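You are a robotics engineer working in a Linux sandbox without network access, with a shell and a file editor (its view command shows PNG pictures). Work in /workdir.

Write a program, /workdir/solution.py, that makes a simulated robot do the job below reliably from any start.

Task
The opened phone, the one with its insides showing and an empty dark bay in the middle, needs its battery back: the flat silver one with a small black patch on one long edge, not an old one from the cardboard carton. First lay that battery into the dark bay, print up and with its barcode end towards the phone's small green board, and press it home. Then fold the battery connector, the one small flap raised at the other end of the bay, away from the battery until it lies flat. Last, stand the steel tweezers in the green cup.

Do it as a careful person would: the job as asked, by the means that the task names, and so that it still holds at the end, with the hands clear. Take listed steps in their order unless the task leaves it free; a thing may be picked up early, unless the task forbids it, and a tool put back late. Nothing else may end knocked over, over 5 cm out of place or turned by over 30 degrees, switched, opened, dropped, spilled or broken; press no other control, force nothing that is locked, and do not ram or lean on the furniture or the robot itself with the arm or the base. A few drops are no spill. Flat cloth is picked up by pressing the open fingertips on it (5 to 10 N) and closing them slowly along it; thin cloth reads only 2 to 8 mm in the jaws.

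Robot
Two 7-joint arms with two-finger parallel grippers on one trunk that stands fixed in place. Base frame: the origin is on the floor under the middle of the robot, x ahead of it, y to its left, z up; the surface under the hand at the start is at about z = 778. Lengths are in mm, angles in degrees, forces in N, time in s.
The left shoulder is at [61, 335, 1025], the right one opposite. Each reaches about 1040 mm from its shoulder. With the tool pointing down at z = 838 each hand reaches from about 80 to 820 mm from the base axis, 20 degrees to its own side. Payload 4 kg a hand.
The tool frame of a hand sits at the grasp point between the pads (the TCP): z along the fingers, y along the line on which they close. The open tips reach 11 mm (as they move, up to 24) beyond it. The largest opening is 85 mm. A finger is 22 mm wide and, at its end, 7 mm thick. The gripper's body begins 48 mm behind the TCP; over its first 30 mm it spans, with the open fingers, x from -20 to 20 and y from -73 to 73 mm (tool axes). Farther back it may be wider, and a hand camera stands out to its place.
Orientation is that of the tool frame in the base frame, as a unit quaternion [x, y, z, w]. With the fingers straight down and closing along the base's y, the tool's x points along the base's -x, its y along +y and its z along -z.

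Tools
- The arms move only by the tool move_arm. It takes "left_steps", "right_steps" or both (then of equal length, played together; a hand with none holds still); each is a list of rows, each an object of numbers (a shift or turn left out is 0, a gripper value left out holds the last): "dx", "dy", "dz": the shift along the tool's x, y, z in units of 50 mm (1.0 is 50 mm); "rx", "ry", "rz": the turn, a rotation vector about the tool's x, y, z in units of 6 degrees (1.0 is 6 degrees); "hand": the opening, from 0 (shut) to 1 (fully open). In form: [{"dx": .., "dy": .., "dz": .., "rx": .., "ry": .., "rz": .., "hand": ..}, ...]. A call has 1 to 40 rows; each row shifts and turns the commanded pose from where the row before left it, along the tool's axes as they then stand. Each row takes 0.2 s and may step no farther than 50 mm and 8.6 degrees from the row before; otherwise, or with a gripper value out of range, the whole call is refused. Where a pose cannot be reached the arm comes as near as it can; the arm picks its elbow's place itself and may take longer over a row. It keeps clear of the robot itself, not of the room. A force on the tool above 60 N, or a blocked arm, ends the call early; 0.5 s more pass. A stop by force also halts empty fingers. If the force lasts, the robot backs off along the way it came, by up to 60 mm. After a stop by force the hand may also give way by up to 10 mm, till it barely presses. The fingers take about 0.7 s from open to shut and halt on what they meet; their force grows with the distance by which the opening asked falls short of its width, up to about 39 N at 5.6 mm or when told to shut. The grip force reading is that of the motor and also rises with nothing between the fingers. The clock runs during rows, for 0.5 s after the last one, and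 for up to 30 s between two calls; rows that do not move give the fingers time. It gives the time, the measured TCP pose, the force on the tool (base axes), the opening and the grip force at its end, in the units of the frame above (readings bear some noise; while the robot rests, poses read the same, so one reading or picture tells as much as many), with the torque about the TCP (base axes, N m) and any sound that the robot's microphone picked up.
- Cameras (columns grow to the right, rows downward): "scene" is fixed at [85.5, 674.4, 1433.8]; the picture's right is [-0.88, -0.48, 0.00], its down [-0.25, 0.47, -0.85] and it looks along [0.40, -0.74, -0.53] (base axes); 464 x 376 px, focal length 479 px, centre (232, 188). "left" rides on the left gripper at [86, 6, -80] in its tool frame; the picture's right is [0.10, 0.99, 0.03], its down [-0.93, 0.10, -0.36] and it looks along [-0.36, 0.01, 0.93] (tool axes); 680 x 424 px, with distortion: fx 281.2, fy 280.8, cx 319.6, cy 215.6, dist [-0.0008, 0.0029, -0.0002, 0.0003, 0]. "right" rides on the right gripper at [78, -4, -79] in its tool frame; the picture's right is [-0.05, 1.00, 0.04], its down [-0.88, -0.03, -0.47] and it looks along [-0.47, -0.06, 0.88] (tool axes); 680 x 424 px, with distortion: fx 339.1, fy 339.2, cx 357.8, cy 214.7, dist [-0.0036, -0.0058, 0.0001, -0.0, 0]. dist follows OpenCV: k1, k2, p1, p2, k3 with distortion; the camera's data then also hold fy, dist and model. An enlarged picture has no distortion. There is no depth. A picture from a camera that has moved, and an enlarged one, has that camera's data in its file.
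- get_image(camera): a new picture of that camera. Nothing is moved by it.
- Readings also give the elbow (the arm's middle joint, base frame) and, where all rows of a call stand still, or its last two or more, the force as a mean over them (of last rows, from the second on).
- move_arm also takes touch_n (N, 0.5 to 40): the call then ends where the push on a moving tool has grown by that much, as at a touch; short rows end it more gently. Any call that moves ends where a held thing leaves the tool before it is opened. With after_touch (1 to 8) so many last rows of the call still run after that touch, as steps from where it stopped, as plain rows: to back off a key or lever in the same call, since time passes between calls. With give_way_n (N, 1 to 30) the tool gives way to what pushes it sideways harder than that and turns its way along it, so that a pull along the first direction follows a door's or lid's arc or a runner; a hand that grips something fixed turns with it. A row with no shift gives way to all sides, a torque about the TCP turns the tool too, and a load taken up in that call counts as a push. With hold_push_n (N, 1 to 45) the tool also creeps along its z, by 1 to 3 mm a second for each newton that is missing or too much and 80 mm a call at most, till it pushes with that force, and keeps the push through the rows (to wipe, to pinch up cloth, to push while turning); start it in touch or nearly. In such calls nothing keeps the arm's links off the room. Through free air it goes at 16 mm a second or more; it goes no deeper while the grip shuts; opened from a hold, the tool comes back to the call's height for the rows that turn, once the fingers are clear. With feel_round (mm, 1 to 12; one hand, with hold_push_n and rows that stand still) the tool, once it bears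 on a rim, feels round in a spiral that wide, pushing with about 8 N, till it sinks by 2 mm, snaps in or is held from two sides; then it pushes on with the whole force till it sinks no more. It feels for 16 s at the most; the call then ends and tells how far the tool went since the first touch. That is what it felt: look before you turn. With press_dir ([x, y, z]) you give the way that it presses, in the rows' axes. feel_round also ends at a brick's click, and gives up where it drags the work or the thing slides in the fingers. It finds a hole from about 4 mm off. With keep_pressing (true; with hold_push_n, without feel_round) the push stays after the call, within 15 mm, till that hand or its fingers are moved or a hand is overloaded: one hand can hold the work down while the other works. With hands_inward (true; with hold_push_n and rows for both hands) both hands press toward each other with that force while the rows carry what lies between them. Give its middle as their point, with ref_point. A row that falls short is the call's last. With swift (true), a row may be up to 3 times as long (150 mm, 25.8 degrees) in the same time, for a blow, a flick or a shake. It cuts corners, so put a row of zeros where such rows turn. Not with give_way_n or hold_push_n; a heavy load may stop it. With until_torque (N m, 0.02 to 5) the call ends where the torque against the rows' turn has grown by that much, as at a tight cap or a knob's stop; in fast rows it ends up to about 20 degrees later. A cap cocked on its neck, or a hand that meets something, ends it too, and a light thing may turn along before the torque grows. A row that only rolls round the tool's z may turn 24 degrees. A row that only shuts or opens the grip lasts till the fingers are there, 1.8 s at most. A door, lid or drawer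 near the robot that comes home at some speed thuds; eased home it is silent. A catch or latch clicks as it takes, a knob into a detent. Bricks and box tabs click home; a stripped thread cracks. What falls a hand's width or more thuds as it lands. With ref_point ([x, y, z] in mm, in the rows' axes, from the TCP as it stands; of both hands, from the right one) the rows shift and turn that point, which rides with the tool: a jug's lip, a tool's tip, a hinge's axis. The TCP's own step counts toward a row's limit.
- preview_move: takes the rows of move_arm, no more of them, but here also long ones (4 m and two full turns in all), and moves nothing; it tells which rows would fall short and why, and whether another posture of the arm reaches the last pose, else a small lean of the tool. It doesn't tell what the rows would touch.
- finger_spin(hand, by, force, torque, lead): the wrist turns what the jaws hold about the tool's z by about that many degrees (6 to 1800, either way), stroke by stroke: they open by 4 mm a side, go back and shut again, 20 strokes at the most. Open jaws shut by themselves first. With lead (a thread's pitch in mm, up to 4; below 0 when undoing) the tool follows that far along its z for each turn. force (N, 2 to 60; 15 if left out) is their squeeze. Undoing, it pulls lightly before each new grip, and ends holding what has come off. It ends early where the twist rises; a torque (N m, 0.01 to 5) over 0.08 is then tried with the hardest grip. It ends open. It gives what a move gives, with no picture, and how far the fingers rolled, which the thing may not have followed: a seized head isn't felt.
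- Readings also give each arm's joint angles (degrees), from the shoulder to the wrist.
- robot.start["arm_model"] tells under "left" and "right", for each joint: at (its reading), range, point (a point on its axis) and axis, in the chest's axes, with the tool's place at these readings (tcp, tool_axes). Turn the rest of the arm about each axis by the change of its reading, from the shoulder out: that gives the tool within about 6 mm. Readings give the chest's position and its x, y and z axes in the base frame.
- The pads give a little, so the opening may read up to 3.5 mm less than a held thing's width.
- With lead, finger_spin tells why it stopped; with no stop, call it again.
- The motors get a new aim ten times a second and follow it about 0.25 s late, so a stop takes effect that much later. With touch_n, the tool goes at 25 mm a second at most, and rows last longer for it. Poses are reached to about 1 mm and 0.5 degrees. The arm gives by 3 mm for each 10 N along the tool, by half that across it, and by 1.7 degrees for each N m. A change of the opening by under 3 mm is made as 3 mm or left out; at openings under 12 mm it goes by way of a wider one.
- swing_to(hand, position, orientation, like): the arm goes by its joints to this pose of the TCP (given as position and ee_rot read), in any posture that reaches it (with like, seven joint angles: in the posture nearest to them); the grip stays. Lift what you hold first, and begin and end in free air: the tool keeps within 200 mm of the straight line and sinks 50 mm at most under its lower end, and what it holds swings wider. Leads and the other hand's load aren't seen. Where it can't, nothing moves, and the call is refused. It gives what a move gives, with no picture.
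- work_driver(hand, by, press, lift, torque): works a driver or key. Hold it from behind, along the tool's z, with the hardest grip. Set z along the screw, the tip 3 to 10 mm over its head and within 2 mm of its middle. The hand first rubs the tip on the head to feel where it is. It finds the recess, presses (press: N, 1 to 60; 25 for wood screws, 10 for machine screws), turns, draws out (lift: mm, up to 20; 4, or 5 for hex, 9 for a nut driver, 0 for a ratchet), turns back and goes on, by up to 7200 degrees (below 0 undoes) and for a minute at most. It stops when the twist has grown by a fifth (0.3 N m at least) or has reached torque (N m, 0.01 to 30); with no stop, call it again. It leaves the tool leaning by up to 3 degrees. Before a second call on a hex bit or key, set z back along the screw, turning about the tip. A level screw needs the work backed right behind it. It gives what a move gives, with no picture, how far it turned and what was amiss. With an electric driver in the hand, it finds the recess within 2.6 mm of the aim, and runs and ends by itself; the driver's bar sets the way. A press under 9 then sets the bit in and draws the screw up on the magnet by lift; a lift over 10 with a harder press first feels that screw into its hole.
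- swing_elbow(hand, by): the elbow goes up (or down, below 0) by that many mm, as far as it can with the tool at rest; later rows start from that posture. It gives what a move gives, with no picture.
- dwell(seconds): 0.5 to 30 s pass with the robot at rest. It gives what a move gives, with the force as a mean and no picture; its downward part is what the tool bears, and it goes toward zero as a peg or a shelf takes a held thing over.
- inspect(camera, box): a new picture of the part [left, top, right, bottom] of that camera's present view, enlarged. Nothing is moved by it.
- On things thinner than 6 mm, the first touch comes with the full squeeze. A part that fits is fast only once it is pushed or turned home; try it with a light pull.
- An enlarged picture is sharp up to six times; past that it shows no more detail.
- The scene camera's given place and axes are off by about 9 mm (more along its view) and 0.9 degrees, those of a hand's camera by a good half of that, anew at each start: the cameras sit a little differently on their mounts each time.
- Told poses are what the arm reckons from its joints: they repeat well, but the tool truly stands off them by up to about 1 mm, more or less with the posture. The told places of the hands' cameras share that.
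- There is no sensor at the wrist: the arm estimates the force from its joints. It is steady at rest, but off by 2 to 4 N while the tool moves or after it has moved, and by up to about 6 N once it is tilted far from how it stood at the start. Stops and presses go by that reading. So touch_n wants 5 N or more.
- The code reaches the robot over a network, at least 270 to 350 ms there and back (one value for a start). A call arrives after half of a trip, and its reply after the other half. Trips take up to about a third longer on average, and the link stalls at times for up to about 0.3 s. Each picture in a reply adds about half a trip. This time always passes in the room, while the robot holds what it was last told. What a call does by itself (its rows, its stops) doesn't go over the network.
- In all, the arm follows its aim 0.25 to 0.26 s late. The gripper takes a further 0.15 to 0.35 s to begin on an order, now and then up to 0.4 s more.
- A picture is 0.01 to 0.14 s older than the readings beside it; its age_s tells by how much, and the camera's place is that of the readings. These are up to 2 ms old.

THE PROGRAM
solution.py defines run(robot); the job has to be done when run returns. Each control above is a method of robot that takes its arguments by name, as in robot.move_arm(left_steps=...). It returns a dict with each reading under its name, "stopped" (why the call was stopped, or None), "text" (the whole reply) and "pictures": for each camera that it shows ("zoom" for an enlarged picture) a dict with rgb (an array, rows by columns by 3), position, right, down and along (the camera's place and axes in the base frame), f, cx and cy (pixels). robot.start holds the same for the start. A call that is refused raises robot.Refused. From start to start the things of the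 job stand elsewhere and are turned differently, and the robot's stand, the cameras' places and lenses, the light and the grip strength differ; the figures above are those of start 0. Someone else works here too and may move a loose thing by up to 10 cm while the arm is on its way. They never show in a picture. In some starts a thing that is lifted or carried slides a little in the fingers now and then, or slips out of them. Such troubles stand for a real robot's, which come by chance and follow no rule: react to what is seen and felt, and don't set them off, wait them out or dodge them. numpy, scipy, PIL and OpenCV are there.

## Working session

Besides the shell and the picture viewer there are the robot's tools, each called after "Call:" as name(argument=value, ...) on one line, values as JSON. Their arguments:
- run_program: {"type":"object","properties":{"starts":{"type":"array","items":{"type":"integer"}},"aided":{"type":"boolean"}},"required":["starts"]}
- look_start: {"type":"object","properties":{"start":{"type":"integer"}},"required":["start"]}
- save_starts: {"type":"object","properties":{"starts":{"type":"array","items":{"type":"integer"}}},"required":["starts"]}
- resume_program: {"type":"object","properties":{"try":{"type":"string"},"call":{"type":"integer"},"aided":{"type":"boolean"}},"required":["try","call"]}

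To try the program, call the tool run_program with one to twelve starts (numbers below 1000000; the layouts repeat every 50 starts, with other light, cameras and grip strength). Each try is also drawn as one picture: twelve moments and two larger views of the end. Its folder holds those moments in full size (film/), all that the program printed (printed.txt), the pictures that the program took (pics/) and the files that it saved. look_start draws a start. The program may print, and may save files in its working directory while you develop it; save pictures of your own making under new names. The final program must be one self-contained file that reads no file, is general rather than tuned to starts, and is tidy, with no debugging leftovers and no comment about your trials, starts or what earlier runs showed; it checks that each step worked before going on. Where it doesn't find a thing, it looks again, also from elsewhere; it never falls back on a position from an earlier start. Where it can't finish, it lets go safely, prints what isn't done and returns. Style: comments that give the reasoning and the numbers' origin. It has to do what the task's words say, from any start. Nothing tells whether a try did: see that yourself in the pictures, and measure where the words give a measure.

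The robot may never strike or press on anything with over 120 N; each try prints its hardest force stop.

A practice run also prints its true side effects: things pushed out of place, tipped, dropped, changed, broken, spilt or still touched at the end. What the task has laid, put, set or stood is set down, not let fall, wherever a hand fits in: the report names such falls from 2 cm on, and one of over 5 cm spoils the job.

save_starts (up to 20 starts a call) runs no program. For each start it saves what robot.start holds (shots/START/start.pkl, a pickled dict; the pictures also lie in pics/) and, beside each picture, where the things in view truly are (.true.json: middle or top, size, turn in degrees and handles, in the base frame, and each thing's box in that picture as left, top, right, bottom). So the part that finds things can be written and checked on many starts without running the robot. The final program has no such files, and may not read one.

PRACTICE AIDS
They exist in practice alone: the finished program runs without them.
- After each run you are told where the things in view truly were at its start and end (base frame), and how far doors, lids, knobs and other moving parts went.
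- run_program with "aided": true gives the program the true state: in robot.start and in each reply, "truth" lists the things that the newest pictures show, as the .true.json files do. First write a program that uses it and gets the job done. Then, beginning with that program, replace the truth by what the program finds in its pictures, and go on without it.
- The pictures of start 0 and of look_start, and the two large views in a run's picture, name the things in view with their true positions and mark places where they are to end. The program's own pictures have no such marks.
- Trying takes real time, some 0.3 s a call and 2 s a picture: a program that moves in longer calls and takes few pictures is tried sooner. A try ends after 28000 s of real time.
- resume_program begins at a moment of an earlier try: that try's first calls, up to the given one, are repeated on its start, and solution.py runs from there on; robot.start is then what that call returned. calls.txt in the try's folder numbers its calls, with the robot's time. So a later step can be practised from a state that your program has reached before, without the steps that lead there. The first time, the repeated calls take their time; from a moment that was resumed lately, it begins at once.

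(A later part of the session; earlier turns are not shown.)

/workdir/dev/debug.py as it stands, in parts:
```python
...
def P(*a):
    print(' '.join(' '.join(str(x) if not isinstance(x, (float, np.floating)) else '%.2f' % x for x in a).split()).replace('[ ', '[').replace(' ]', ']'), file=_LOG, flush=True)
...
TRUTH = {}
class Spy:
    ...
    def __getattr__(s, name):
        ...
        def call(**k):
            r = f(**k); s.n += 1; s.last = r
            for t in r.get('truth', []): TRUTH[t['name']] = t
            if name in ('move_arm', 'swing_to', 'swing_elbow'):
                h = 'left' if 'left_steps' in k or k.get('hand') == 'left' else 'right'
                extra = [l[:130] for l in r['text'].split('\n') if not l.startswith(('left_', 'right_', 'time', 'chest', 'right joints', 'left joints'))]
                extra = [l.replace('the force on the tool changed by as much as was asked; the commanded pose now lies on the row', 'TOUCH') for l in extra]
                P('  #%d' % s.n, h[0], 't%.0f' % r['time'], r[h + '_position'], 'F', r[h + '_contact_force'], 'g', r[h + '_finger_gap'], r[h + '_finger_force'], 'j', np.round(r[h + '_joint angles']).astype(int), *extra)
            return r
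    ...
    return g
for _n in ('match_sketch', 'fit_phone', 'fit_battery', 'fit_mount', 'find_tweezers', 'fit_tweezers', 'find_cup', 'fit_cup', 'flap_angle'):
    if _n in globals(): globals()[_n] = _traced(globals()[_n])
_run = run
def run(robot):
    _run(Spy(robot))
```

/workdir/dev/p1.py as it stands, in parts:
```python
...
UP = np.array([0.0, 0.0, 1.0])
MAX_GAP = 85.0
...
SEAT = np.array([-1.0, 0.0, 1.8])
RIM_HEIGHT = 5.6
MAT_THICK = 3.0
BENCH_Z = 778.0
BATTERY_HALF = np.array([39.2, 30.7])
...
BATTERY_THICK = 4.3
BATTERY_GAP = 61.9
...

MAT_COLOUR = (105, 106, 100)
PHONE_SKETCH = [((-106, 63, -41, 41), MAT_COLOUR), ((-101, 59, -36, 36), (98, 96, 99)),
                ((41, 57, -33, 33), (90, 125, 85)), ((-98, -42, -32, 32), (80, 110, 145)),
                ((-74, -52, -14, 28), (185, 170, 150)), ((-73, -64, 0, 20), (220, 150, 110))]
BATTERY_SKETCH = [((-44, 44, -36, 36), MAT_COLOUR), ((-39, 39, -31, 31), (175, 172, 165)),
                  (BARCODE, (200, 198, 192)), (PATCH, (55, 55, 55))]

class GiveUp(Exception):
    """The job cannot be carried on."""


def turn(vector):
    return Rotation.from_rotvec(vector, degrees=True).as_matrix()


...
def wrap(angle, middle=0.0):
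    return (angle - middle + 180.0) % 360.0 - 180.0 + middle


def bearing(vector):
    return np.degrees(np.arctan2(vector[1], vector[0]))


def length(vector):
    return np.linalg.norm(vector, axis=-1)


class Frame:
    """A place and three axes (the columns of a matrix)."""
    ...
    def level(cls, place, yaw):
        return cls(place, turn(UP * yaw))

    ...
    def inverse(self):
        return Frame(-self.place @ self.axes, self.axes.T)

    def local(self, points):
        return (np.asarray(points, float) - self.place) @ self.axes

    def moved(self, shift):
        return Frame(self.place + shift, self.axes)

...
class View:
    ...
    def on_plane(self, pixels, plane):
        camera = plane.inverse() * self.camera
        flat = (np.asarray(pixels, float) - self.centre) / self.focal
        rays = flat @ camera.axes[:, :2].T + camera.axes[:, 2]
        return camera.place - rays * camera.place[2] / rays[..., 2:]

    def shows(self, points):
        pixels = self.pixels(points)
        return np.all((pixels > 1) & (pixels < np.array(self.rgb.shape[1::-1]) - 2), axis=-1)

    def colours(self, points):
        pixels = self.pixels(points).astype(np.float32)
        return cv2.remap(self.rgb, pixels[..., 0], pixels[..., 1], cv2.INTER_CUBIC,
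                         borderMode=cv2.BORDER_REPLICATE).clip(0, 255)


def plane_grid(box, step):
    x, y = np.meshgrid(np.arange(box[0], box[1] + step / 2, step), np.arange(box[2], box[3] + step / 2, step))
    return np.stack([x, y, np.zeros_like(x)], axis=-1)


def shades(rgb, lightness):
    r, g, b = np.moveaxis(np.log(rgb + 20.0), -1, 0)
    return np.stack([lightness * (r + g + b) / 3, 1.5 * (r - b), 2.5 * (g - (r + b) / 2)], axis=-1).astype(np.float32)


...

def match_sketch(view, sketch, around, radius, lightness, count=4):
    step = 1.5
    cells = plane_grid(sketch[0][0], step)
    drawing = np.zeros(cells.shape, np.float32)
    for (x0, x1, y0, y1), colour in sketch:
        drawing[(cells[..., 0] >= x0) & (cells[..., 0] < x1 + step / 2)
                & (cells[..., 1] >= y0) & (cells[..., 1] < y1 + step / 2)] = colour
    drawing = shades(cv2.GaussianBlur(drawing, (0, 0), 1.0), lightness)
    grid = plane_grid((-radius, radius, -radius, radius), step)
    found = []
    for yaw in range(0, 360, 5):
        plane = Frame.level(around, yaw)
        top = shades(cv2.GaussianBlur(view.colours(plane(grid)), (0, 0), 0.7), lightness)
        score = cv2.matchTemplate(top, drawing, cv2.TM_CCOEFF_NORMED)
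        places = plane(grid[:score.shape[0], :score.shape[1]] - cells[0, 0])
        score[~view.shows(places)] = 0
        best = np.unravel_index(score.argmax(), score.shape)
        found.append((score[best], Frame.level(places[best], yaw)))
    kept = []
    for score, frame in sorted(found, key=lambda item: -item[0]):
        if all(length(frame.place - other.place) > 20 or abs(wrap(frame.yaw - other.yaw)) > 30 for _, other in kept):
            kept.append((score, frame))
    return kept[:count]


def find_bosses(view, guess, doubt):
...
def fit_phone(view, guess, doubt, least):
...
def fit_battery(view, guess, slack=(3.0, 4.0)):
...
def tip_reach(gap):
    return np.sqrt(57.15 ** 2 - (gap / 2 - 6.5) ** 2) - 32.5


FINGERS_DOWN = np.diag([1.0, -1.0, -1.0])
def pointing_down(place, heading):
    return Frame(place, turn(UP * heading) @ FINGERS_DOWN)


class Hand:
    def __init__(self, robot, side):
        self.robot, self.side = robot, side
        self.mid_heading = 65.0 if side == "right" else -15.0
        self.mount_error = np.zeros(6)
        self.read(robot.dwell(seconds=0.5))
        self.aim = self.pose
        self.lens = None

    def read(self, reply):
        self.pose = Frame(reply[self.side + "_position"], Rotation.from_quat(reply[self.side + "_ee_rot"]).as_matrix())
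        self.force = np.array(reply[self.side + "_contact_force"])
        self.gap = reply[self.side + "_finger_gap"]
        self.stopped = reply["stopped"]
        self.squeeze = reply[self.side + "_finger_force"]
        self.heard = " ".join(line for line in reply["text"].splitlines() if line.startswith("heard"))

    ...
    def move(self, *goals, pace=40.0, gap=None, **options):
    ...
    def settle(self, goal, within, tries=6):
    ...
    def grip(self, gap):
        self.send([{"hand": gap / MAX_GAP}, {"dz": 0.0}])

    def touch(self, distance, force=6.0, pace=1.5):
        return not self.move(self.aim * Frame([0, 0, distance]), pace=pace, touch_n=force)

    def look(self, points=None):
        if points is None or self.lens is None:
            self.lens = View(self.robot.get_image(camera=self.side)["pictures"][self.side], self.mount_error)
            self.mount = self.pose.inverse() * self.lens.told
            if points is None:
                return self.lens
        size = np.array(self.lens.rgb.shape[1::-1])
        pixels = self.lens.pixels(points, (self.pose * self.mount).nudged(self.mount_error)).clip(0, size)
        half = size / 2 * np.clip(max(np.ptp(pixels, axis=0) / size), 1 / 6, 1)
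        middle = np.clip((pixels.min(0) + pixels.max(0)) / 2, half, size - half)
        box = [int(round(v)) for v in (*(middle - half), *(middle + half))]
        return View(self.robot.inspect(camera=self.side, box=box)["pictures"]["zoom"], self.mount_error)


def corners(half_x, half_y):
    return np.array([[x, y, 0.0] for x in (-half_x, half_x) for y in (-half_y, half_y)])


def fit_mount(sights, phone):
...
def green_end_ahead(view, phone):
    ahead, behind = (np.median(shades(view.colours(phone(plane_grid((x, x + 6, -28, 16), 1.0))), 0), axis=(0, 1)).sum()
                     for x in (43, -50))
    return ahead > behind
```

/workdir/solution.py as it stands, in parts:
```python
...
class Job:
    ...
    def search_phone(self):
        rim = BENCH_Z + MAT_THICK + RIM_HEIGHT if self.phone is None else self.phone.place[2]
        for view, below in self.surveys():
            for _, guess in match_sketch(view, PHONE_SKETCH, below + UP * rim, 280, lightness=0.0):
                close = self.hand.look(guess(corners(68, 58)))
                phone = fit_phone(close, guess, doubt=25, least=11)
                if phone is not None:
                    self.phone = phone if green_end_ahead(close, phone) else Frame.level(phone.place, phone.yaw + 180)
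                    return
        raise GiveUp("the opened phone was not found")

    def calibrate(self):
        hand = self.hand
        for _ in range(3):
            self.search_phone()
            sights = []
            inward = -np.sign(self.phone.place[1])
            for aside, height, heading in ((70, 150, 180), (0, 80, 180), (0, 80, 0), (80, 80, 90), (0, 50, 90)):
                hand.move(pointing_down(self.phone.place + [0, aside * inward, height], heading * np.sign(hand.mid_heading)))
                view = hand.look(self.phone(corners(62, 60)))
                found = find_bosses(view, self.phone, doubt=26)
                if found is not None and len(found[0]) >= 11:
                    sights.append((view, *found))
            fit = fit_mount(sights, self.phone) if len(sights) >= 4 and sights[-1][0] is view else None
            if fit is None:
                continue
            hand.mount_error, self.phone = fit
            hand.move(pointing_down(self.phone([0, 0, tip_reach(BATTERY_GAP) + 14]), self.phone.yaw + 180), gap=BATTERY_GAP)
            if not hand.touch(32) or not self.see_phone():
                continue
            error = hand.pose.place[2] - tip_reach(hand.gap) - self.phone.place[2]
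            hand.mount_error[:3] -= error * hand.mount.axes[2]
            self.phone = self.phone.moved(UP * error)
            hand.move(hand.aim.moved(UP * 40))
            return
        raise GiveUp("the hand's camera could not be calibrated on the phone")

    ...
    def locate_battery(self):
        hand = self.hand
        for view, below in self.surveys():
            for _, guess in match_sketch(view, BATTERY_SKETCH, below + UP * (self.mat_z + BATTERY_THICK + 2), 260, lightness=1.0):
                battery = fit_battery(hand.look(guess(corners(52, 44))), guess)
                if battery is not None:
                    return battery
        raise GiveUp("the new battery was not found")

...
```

View /workdir/v/a.png

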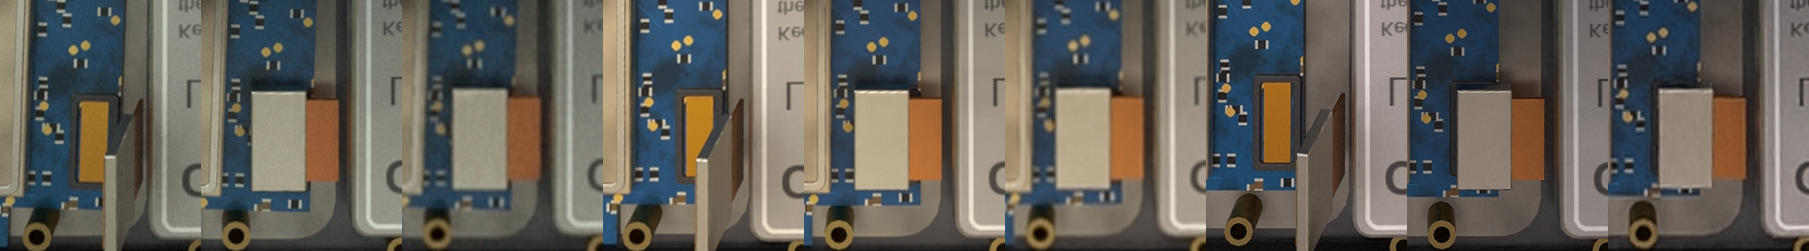

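```bash
cd /workdir && python3 - <<'E'
s=open('dev/p1.py').read()
s=s.replace('''MAT_COLOUR =''','''FLAP_Y = 22.0
FLAP_HEAD = (-48.8, -45.6, 18.6, 25.6)
TWEEZERS_LONG = 131.0
CUP_HEIGHT = 70.0
CUP_RADII = (20.8, 30.0)
SHOULDER = np.array([61.0, -335.0, 1025.0])

MAT_COLOUR =''',1)
s=s.replace('''class GiveUp(Exception):
    """The job cannot be carried on."""
''','''class Setback(Exception):
    """An attempt at a step has failed; the step may be begun again from a fresh look."""
''')
s=s.replace('''    kept = []
    for score, frame in sorted(found, key=lambda item: -item[0]):
        if all(length(frame.place - other.place) > 20 or abs(wrap(frame.yaw - other.yaw)) > 30 for _, other in kept):
            kept.append((score, frame))
    return kept[:count]
''','''    return best_distinct(found)
''').replace('lightness, count=4):','lightness):')
s=s.replace('''def match_sketch(''','''def best_distinct(found, count=4):
    kept = []
    for score, frame in sorted(found, key=lambda item: -item[0]):
        if all(length(frame.place - other.place) > 20 or abs(wrap(frame.yaw - other.yaw)) > 30 for _, other in kept):
            kept.append((score, frame))
    return kept[:count]


def match_sketch(''')
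s=s.replace('''def plane_grid(box, step):
    x, y = np.meshgrid(np.arange(box[0], box[1] + step / 2, step), np.arange(box[2], box[3] + step / 2, step))
''','''def plane_grid(box, step):
    dx, dy = np.broadcast_to(step, 2)
    x, y = np.meshgrid(np.arange(box[0], box[1] + dx / 2, dx), np.arange(box[2], box[3] + dy / 2, dy))
''')
s=s.replace('''        self.heard = " ".join(line for line in reply["text"].splitlines() if line.startswith("heard"))''',
'''        self.heard += "".join(line for line in reply["text"].splitlines() if line.startswith("heard"))''')
s=s.replace('''        self.mount_error = np.zeros(6)
        self.read(''','''        self.mount_error = np.zeros(6)
        self.heard = ""
        self.read(''')
s=s.replace('''        self.force = np.array(reply[self.side + "_contact_force"])
''','')
open('dev/p1.py','w').write(s)
E
cat > dev/p3.py <<'E'


def flap_is_flat(view, phone):
    grey = view.colours(phone(plane_grid(FLAP_HEAD, 0.3))).mean(-1)
    return np.percentile(grey, 4) > 0.75 * np.percentile(grey, 90)


def match_tweezers(view, around, reach, turns, step):
    box = np.array([36, TWEEZERS_LONG + 15, -8, 8])
    cells = plane_grid(box, step)
    x, y = cells[..., 0], cells[..., 1]
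    spread = 0.7 + 5.2 * x / TWEEZERS_LONG
    legs = [np.float32(np.maximum(0, 1 - abs(y - side * spread) / 0.6) * np.sign(TWEEZERS_LONG - x)) for side in (-1, 1)]
    grid = plane_grid(box + np.repeat(reach, 2) * [-1, 1, -1, 1], step)
    beside = round(1.5 / step[1])
    found = []
    for angle in turns:
        plane = Frame.level(around.place, around.yaw + angle)
        points = plane(grid + UP * 6)
        grey = np.log(view.colours(points).mean(-1) + 20)
        ridge = grey - np.maximum(np.roll(grey, beside, 0), np.roll(grey, -beside, 0))
        ridge = np.float32(np.clip(ridge / 0.1, 0, 1) * view.shows(points))
        score = np.minimum(*(cv2.matchTemplate(ridge, leg / leg.clip(0).sum(), cv2.TM_CCORR) for leg in legs))
        best = np.unravel_index(score.argmax(), score.shape)
        found.append((score[best], Frame.level(plane(grid[best] - cells[0, 0]), plane.yaw)))
    return best_distinct(found)


def cup_outline(foot, scale=1.0):
    ring = turn(np.outer(np.arange(0, 360, 10), UP))[:, :, 0]
    return foot + scale * np.concatenate([ring * CUP_RADII[0], ring * CUP_RADII[1] + UP * CUP_HEIGHT])


def lime(rgb):
    hue, saturation, value = np.moveaxis(cv2.cvtColor(cv2.GaussianBlur(rgb, (0, 0), 0.7), cv2.COLOR_RGB2HSV), -1, 0)
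    return (hue > 62) & (hue < 115) & (saturation > 0.42) & (value > 30)


def find_cup(view, bench_z):
    mask = ndimage.binary_opening(lime(view.rgb))
    labels, count = ndimage.label(ndimage.binary_dilation(mask, iterations=max(3, round(view.focal[0] / 80))))
    ways = turn(np.outer(np.arange(0, 360, 15), UP))[:, :2, 0].T
    for label in range(1, count + 1):
        pixels = np.argwhere(mask & (labels == label))[:, ::-1]
        if len(pixels) < 100:
            continue
        extent = (pixels @ ways).max(0) + 0.5
        first = view.on_plane(pixels.mean(0), Frame(UP * (bench_z + CUP_HEIGHT / 2))) + UP * bench_z
        pixel_size = length(first - view.camera.place) / view.focal[0]

        def misses(x):
            drawn = view.pixels(cup_outline(first + [x[0], x[1], 0], 1 + x[2]))
            return np.append(pixel_size * ((drawn @ ways).max(0) - extent), 30 * x[2])

        fit = least_squares(misses, np.zeros(3), loss="soft_l1")
        if np.mean(abs(fit.fun)) < 2.0 and abs(fit.x[2]) < 0.15:
            return first + [fit.x[0], fit.x[1], 0]
    return None


def cup_is_empty(view, foot):
    mouth = plane_grid((-30, 30, -30, 30), 0.5)
    other = ~lime(view.colours(foot + UP * CUP_HEIGHT + mouth)) & (length(mouth) < CUP_RADII[1] - 3)
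    return other.sum() * 0.5 ** 2 < 15
E
cat > dev/p2.py <<'E'


class Job:
    def __init__(self, robot):
        self.robot = robot
        self.hand = Hand(robot, "right")
        self.phone = None
        self.rim_z = BENCH_Z + MAT_THICK + RIM_HEIGHT
        self.taken_at = None

    @property
    def mat_z(self):
        return self.rim_z - RIM_HEIGHT

    @property
    def bench_z(self):
        return self.mat_z - MAT_THICK

    def risen(self, height):
        aim = self.hand.aim
        return aim.moved(UP * max(0.0, self.mat_z + height - aim.place[2]))

    def go(self, *goals, **options):
        if not self.hand.move(*goals, **options):
            raise Setback("a move was cut short: " + (self.hand.stopped or "out of reach"))

    def surveys(self):
        for x, y, heading in ((440, 30, 180), (430, 30, 90), (560, -80, 180), (420, 130, 180), (400, -60, 0)):
            self.go(self.risen(170), pointing_down([x, y, self.mat_z + 250], heading))
            self.hand.grip(MAX_GAP)
            yield self.hand.look(), np.array([x, y, 0.0])

    def let_go(self):
        hand = self.hand
        if self.taken_at is not None and hand.gap > 1.5 and hand.squeeze > 6:
            above = Frame([*self.taken_at.place[:2], max(hand.aim.place[2], self.taken_at.place[2] + 18)], self.taken_at.axes)
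            if hand.move(Frame([*hand.aim.place[:2], above.place[2]], hand.aim.axes), above, pace=20):
                hand.move(self.taken_at, pace=3, touch_n=6)
        if self.taken_at is not None:
            hand.grip(min(hand.gap + 8, MAX_GAP))
        self.taken_at = None
        hand.move(self.risen(80), pace=15)

    # ---- the phone

    def search_phone(self):
        for view, below in self.surveys():
            for _, guess in match_sketch(view, PHONE_SKETCH, below + UP * self.rim_z, 280, lightness=0.0):
                close = self.hand.look(guess(corners(68, 58)))
                phone = fit_phone(close, guess, doubt=25, least=11)
                if phone is not None:
                    self.phone = phone if green_end_ahead(close, phone) else Frame.level(phone.place, phone.yaw + 180)
                    return
        raise Setback("the opened phone was not found")

    def calibrate(self, attempt):
        hand = self.hand
        self.search_phone()
        sights = []
        inward = -np.sign(self.phone.place[1])
        for aside, height, heading in ((70, 150, 180), (0, 80, 180), (0, 80, 0), (80, 80, 90), (0, 50, 90)):
            self.go(pointing_down(self.phone.place + [0, aside * inward, height], heading + 10 * attempt))
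            view = hand.look(self.phone(corners(62, 60)))
            found = find_bosses(view, self.phone, doubt=26)
            if found is not None and len(found[0]) >= 11:
                sights.append((view, *found))
        fit = fit_mount(sights, self.phone) if len(sights) >= 4 else None
        if fit is None:
            raise Setback("the hand's camera could not be calibrated on the phone")
        hand.mount_error, self.phone = fit
        self.go(self.phone * pointing_down([0, 0, tip_reach(66) + 16], 180), gap=66)
        self.check_phone()
        if not hand.touch(32):
            raise Setback("the phone's rim was not felt")
        self.check_phone()
        self.rim_z = hand.pose.place[2] - tip_reach(hand.gap)
        error = self.rim_z - self.phone.place[2]
        hand.mount_error[:3] -= error * hand.mount.axes[2]
        self.phone = self.phone.moved(UP * error)

    def check_phone(self):
        view = self.hand.look(self.phone(corners(52, 42)))
        phone = fit_phone(view, self.phone, doubt=6.5, least=5)
        if phone is None or length(phone.place - self.phone.place) > 5:
            raise Setback("the phone is no longer where it was")
        self.phone = phone
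        return view

    def over_phone(self):
        for searched in (False, True):
            self.go(self.risen(65), self.phone * pointing_down([0, 0, 60], 270), gap=MAX_GAP)
            try:
                return self.check_phone()
            except Setback:
                if searched:
                    raise
            self.search_phone()
            self.phone.place[2] = self.rim_z

    # ---- the battery

    def locate_battery(self):
        for view, below in self.surveys():
            for _, guess in match_sketch(view, BATTERY_SKETCH, below + UP * self.rim_z, 260, lightness=1.0):
                battery = fit_battery(self.hand.look(guess(corners(52, 44))), guess)
                if battery is not None:
                    return battery
        raise Setback("the new battery was not found")

    def see_battery(self, guess):
        battery = fit_battery(self.hand.look(guess(corners(46, 39))), guess)
        if battery is None:
            raise Setback("the battery is no longer where it was")
        return battery

    def seat_misses(self, battery):
        return self.phone.local(battery(corners(*BATTERY_HALF))) - corners(*BATTERY_HALF) - SEAT

    def feel_battery(self):
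        if abs(self.hand.gap - BATTERY_GAP) > 2.0 or self.hand.squeeze < 6:
            raise Setback("the battery is not in the fingers")

    def pick_battery(self, battery, along):
        hand = self.hand
        opening = 68.0
        for height in (45, 9):
            self.go(battery * pointing_down([along, 0, tip_reach(opening) + height], 180), gap=opening)
            battery = self.see_battery(battery)
        above = battery * pointing_down([along, 0, tip_reach(opening) + 2], 180)
        self.go(above, pace=5)
        hand.settle(above, within=0.7)
        hand.touch(14)
        depth = tip_reach(hand.gap) - battery.local(hand.pose.place)[2]
        if depth < 2.5:
            raise Setback("the fingers do not get down beside the battery")
        self.go(hand.aim * Frame([0, 0, -0.6 - max(0.0, depth - BATTERY_THICK - 0.5)]), pace=3)
        self.taken_at = hand.aim
        hand.grip(BATTERY_GAP - 2.8)
        self.feel_battery()
        held = hand.pose.inverse() * battery
        held.place[1] = 0.0
        self.go(hand.aim.moved(UP * max(self.mat_z + BATTERY_THICK + 18 - battery.place[2], 10.0)), pace=6)
        return held

    def place_battery(self, held):
        hand = self.hand

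        def over_bay(ahead, clear):
            tool = self.phone * Frame([SEAT[0] + ahead, 0, BATTERY_THICK + clear]) * held.inverse()
            lowest = tool(corners(9, 38) + UP * tip_reach(BATTERY_GAP))[:, 2].min() - self.phone.place[2]
            return tool.moved(UP * max(0.0, clear - lowest))

        goal = over_bay(48, 12)
        self.go(Frame(hand.aim.place, goal.axes), goal, pace=15)
        self.check_phone()
        for round_ in range(7):
            self.feel_battery()
            battery = self.see_battery(hand.pose * held)
            held = hand.pose.inverse() * battery
            if abs(self.seat_misses(battery)[:, :2]).max() < 0.25 + 0.05 * round_:
                break
            if not round_:
                self.go(over_bay(4, 10), over_bay(4, 1.8), over_bay(0, 1.2), pace=4)
            hand.settle(over_bay(0, 0.8), within=0.21)
        hand.grip(68.0)
        self.taken_at = None

    def push_battery(self, misses):
        places = corners(*BATTERY_HALF)
        overhang = (misses * np.sign(places))[:, :2]
        corner, axis = np.unravel_index(overhang.argmax(), overhang.shape)
        outward = np.eye(3)[axis] * np.sign(places[corner, axis])
        spot = places[corner] * 0.7 if np.ptp(misses[:, axis]) > 1.5 and (axis or outward[0] > 0) else np.zeros(3)
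        spot[axis] = places[corner, axis]
        home = SEAT + spot + outward * 6.5 + UP * (tip_reach(0) - 0.2)
        start, end = (self.phone * pointing_down(home + outward * out, 180 if axis else 270)
                      for out in (overhang.max() + 4, 0))
        self.go(start.moved(UP * 35), start.moved(UP * 8), gap=0.0, pace=10)
        self.go(start, pace=2, touch_n=6)
        self.hand.settle(start, within=0.5)
        self.hand.move(self.hand.aim.moved(end.place - start.place), pace=1.0, touch_n=6)
        self.go(self.risen(65))

    def lay_battery(self, attempt):
        battery = self.locate_battery()
        if length(battery.place - self.phone(SEAT)) > 25 or abs(wrap(battery.yaw - self.phone.yaw)) > 8:
            if attempt and length(battery.place - self.phone.place) > 85:
                self.over_phone()
            self.place_battery(self.pick_battery(battery, along=(0, 0, 14, -14)[attempt % 4]))
        for _ in range(6):
            view = self.over_phone()
            guess = match_sketch(view, BATTERY_SKETCH, self.phone(SEAT), 75, lightness=1.0)[0][1]
            battery = fit_battery(view, guess)
            if battery is None or abs(self.seat_misses(battery)).max() > 30:
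                break
            misses = self.seat_misses(battery)
            if abs(misses).max() < 1.2:
                return
            self.push_battery(misses)
        raise Setback("the battery does not lie in the bay")

    def press(self, forces, sound):
        for force in forces:
            self.hand.touch(8 + force, force)
            if sound in self.hand.heard:
                break
        return self.hand.pose.place[2] - tip_reach(0) - self.phone.place[2]

    def press_battery(self, attempt):
        if attempt:
            self.over_phone()
        above = self.phone * pointing_down(SEAT + UP * (tip_reach(0) + 5), 270)
        self.go(above, gap=0.0, pace=5)
        self.hand.touch(14)
        self.press((16, 24, 32, 40), "snap")
        self.go(above.moved(UP * 10))
        battery = fit_battery(self.over_phone(), self.phone * Frame(SEAT))
        if battery is None or abs(self.seat_misses(battery)).max() > 1.2 or "snap" not in self.hand.heard:
            raise Setback("the battery has not snapped home")

    # ---- the connector

    def fold_connector(self, attempt):
        hand = self.hand
        if attempt:
            self.over_phone()
        start, end = (self.phone * pointing_down([x, FLAP_Y, tip_reach(0) + 3.8], 270) for x in (-27, -50))
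        self.go(start.moved(UP * 12), gap=0.0, pace=8)
        self.go(start, pace=4)
        hand.settle(start, within=0.6)
        self.go(hand.aim.moved(end.place - start.place), pace=2)
        hand.settle(end, within=0.6)
        height = self.press((6, 10, 14, 18 + 8 * attempt), "click")
        self.go(end.moved(UP * 15))
        if not flap_is_flat(self.over_phone(), self.phone) or height > 1.5 or "click" not in hand.heard:
            raise Setback("the connector has not clicked flat")

    # ---- the tweezers

    def locate_cup(self):
        for y, heading in ((-70, 180), (-200, 160), (50, 200)):
            axes = turn([0, -20, 0]) @ pointing_down(UP, heading).axes
            self.go(self.risen(170), Frame([600, y, self.mat_z + 270], axes))
            self.hand.grip(MAX_GAP)
            cup = find_cup(self.hand.look(), self.bench_z)
            if cup is not None:
                return cup
        raise Setback("the green cup was not found")

    def cup_from_afar(self):
        picture = self.robot.get_image(camera="scene")["pictures"]["scene"]
        return find_cup(View(picture, np.zeros(6)), self.bench_z)

    def see_tweezers(self, guess):
        view = self.hand.look(guess(corners(80, 20) + [TWEEZERS_LONG / 2, 0, 5]))
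        score, tweezers = match_tweezers(view, guess, (15, 8), np.arange(-5, 5.1, 0.25), (1.5, 0.2))[0]
        return tweezers if score > 0.62 else None

    def locate_tweezers(self):
        for view, below in self.surveys():
            for _, guess in match_tweezers(view, Frame(below + UP * self.mat_z), (250, 220), range(360), (4, 0.5)):
                tweezers = self.see_tweezers(guess)
                if tweezers is not None:
                    return tweezers
        raise Setback("the tweezers were not found")

    def feel_tweezers(self):
        if not 1.5 < self.hand.gap < 5.5:
            raise Setback("the tweezers are not in the fingers")

    def pick_tweezers(self, tweezers, along, aside):
        hand = self.hand
        for ahead, height in ((70, 100), (35, 50)):
            self.go(tweezers * pointing_down([ahead, 0, height], 180), gap=40.0)
            tweezers = self.see_tweezers(tweezers)
            if tweezers is None:
                raise Setback("the tweezers are no longer where they were")
        above = tweezers * pointing_down([along, aside, tip_reach(12) + 19], 180)
        self.go(above, gap=12.0, pace=4)
        hand.settle(above, within=0.8)
        hand.touch(30, pace=2.5)
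        if hand.pose.place[2] - tip_reach(hand.gap) > tweezers.place[2] + 5:
            raise Setback("the fingers do not get down beside the tweezers")
        self.go(hand.aim.moved(UP * 1.0))
        self.taken_at = hand.aim
        hand.grip(0.0)
        self.feel_tweezers()
        tips = hand.pose.local(tweezers([TWEEZERS_LONG, 0, 1.5])) * [1, 0, 1]
        self.go(hand.aim.moved(UP * 45), pace=12)
        return tips

    def holding_over(self, cup, tips, offset):
        site = Frame.level(cup, bearing(cup - SHOULDER))
        lean = np.interp(length((cup - SHOULDER)[:2]), (990, 1040), (72, 88))
        axes = site.axes @ turn([0, -lean, 0]) @ FINGERS_DOWN
        return Frame(site(offset) - axes @ tips, axes)

    def put_in_cup(self, cup, tips):
        hand = self.hand
        waiting = self.holding_over(cup, tips, [-120, 0, CUP_HEIGHT + 25])
        waiting.axes = turn(UP * 25) @ waiting.axes
        middle = np.array([hand.aim.place[0] + 110, hand.aim.place[1] + 60, self.mat_z + 120])
        self.go(Frame(middle, hand.aim.axes), pointing_down(middle, bearing(cup - SHOULDER)), waiting, pace=20)
        self.feel_tweezers()
        cup = find_cup(hand.look(), self.bench_z)
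        if cup is None:
            raise Setback("the cup is no longer in sight")
        before = self.cup_from_afar()
        for _ in range(4):
            self.go(self.holding_over(cup, tips, [0, 0, CUP_HEIGHT + 20]), pace=20)
            now = self.cup_from_afar()
            if before is None or now is None or length(now - before) < 6:
                break
            cup, before = cup + now - before, now
        self.feel_tweezers()
        hand.move(self.holding_over(cup, tips, [-9, 0, -12]), pace=4, touch_n=5)
        self.feel_tweezers()
        if hand.pose(tips)[2] > cup[2] + 30:
            self.go(self.holding_over(cup, tips, [0, 0, CUP_HEIGHT + 30]))
            raise Setback("the tweezers do not go down into the cup")
        hand.grip(45.0)
        self.taken_at = None
        self.go(hand.aim * Frame([15, 0, -70]), pace=15)
        return cup

    def tweezers_stand(self, cup):
        view = self.hand.look(cup_outline(cup - UP * 20, 1.6))
        cup = find_cup(view, self.bench_z)
        return cup is not None and not cup_is_empty(view, cup)

    def stand_tweezers(self, attempt):
        cup = self.locate_cup()
        if attempt and self.tweezers_stand(cup):
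            return
        along, aside = ((22, 0), (22, 2.5), (22, -2.5), (12, 0), (35, 0))[attempt % 5]
        self.put_in_cup(cup, self.pick_tweezers(self.locate_tweezers(), along, aside))
        if not self.tweezers_stand(self.locate_cup()):
            raise Setback("the tweezers are not in the cup")


def park_left_arm(robot):
    hand = Hand(robot, "left")
    hand.move(Frame([*hand.aim.place[:2], max(hand.aim.place[2], 1080)], hand.aim.axes),
              pointing_down([380, 450, 1150], 210))


def run(robot):
    park_left_arm(robot)
    job = Job(robot)
    steps = [("find the phone", job.calibrate, 4),
             ("lay the battery into the bay", job.lay_battery, 8),
             ("press the battery home", job.press_battery, 3),
             ("fold the connector flat", job.fold_connector, 3),
             ("stand the tweezers in the cup", job.stand_tweezers, 8)]
    for index, (_, step, tries) in enumerate(steps):
        for attempt in range(tries):
            try:
                step(attempt)
                break
            except (Setback, robot.Refused) as setback:
                reason = str(setback)
                job.let_go()
        else:
            job.hand.move(job.risen(200))
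            print(f"Not done: {'; '.join(name for name, _, _ in steps[index:])} ({reason}).")
            return
E
python3 - <<'E'
s=open('/workdir/dev/debug.py').read()
s=s.replace("'find_tweezers', 'fit_tweezers', 'find_cup', 'fit_cup', 'flap_angle'","'match_tweezers', 'find_cup', 'cup_is_empty', 'flap_is_flat'")
s=s.replace("""_run = run
""","""def _init(self, *a):
    Exception.__init__(self, *a); P('SETBACK', *a); print('setback:', *a)
Setback.__init__ = _init
def _step(f):
    @_ft.wraps(f)
    def g(self, *a, **k):
        P('==', f.__name__, *a, k or ''); r = f(self, *a, **k)
        if r is not None: P('  =', f.__name__, r)
        return r
    return g
for _n in ('calibrate', 'lay_battery', 'pick_battery', 'place_battery', 'push_battery', 'press', 'press_battery', 'fold_connector', 'stand_tweezers', 'pick_tweezers', 'put_in_cup', 'let_go', 'seat_misses'):
    if hasattr(Job, _n): setattr(Job, _n, _step(getattr(Job, _n)))
_run = run
""")
s=s.replace("""            for t in r.get('truth', []): TRUTH[t['name']] = t
            if name""","""            for t in r.get('truth', []):
                o = TRUTH.get(t['name']); TRUTH[t['name']] = t
                if o and t['name'] in ('opened phone', 'phone battery', 'steel tweezers', 'green cup') and length(np.subtract(o['centre'], t['centre'])) > 3: P('  TRUTH', t['name'], o['centre'], '->', t['centre'], t['yaw'], t.get('tilt'))
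            if name""")
open('/workdir/dev/debug.py','w').write(s)
E
cat > mk.sh <<'E'
cd /workdir; cat dev/p1.py dev/p3.py dev/p2.py dev/debug.py $1 > solution.py; python3 -m py_compile solution.py
E
bash mk.sh
```

```text
(no output)
```

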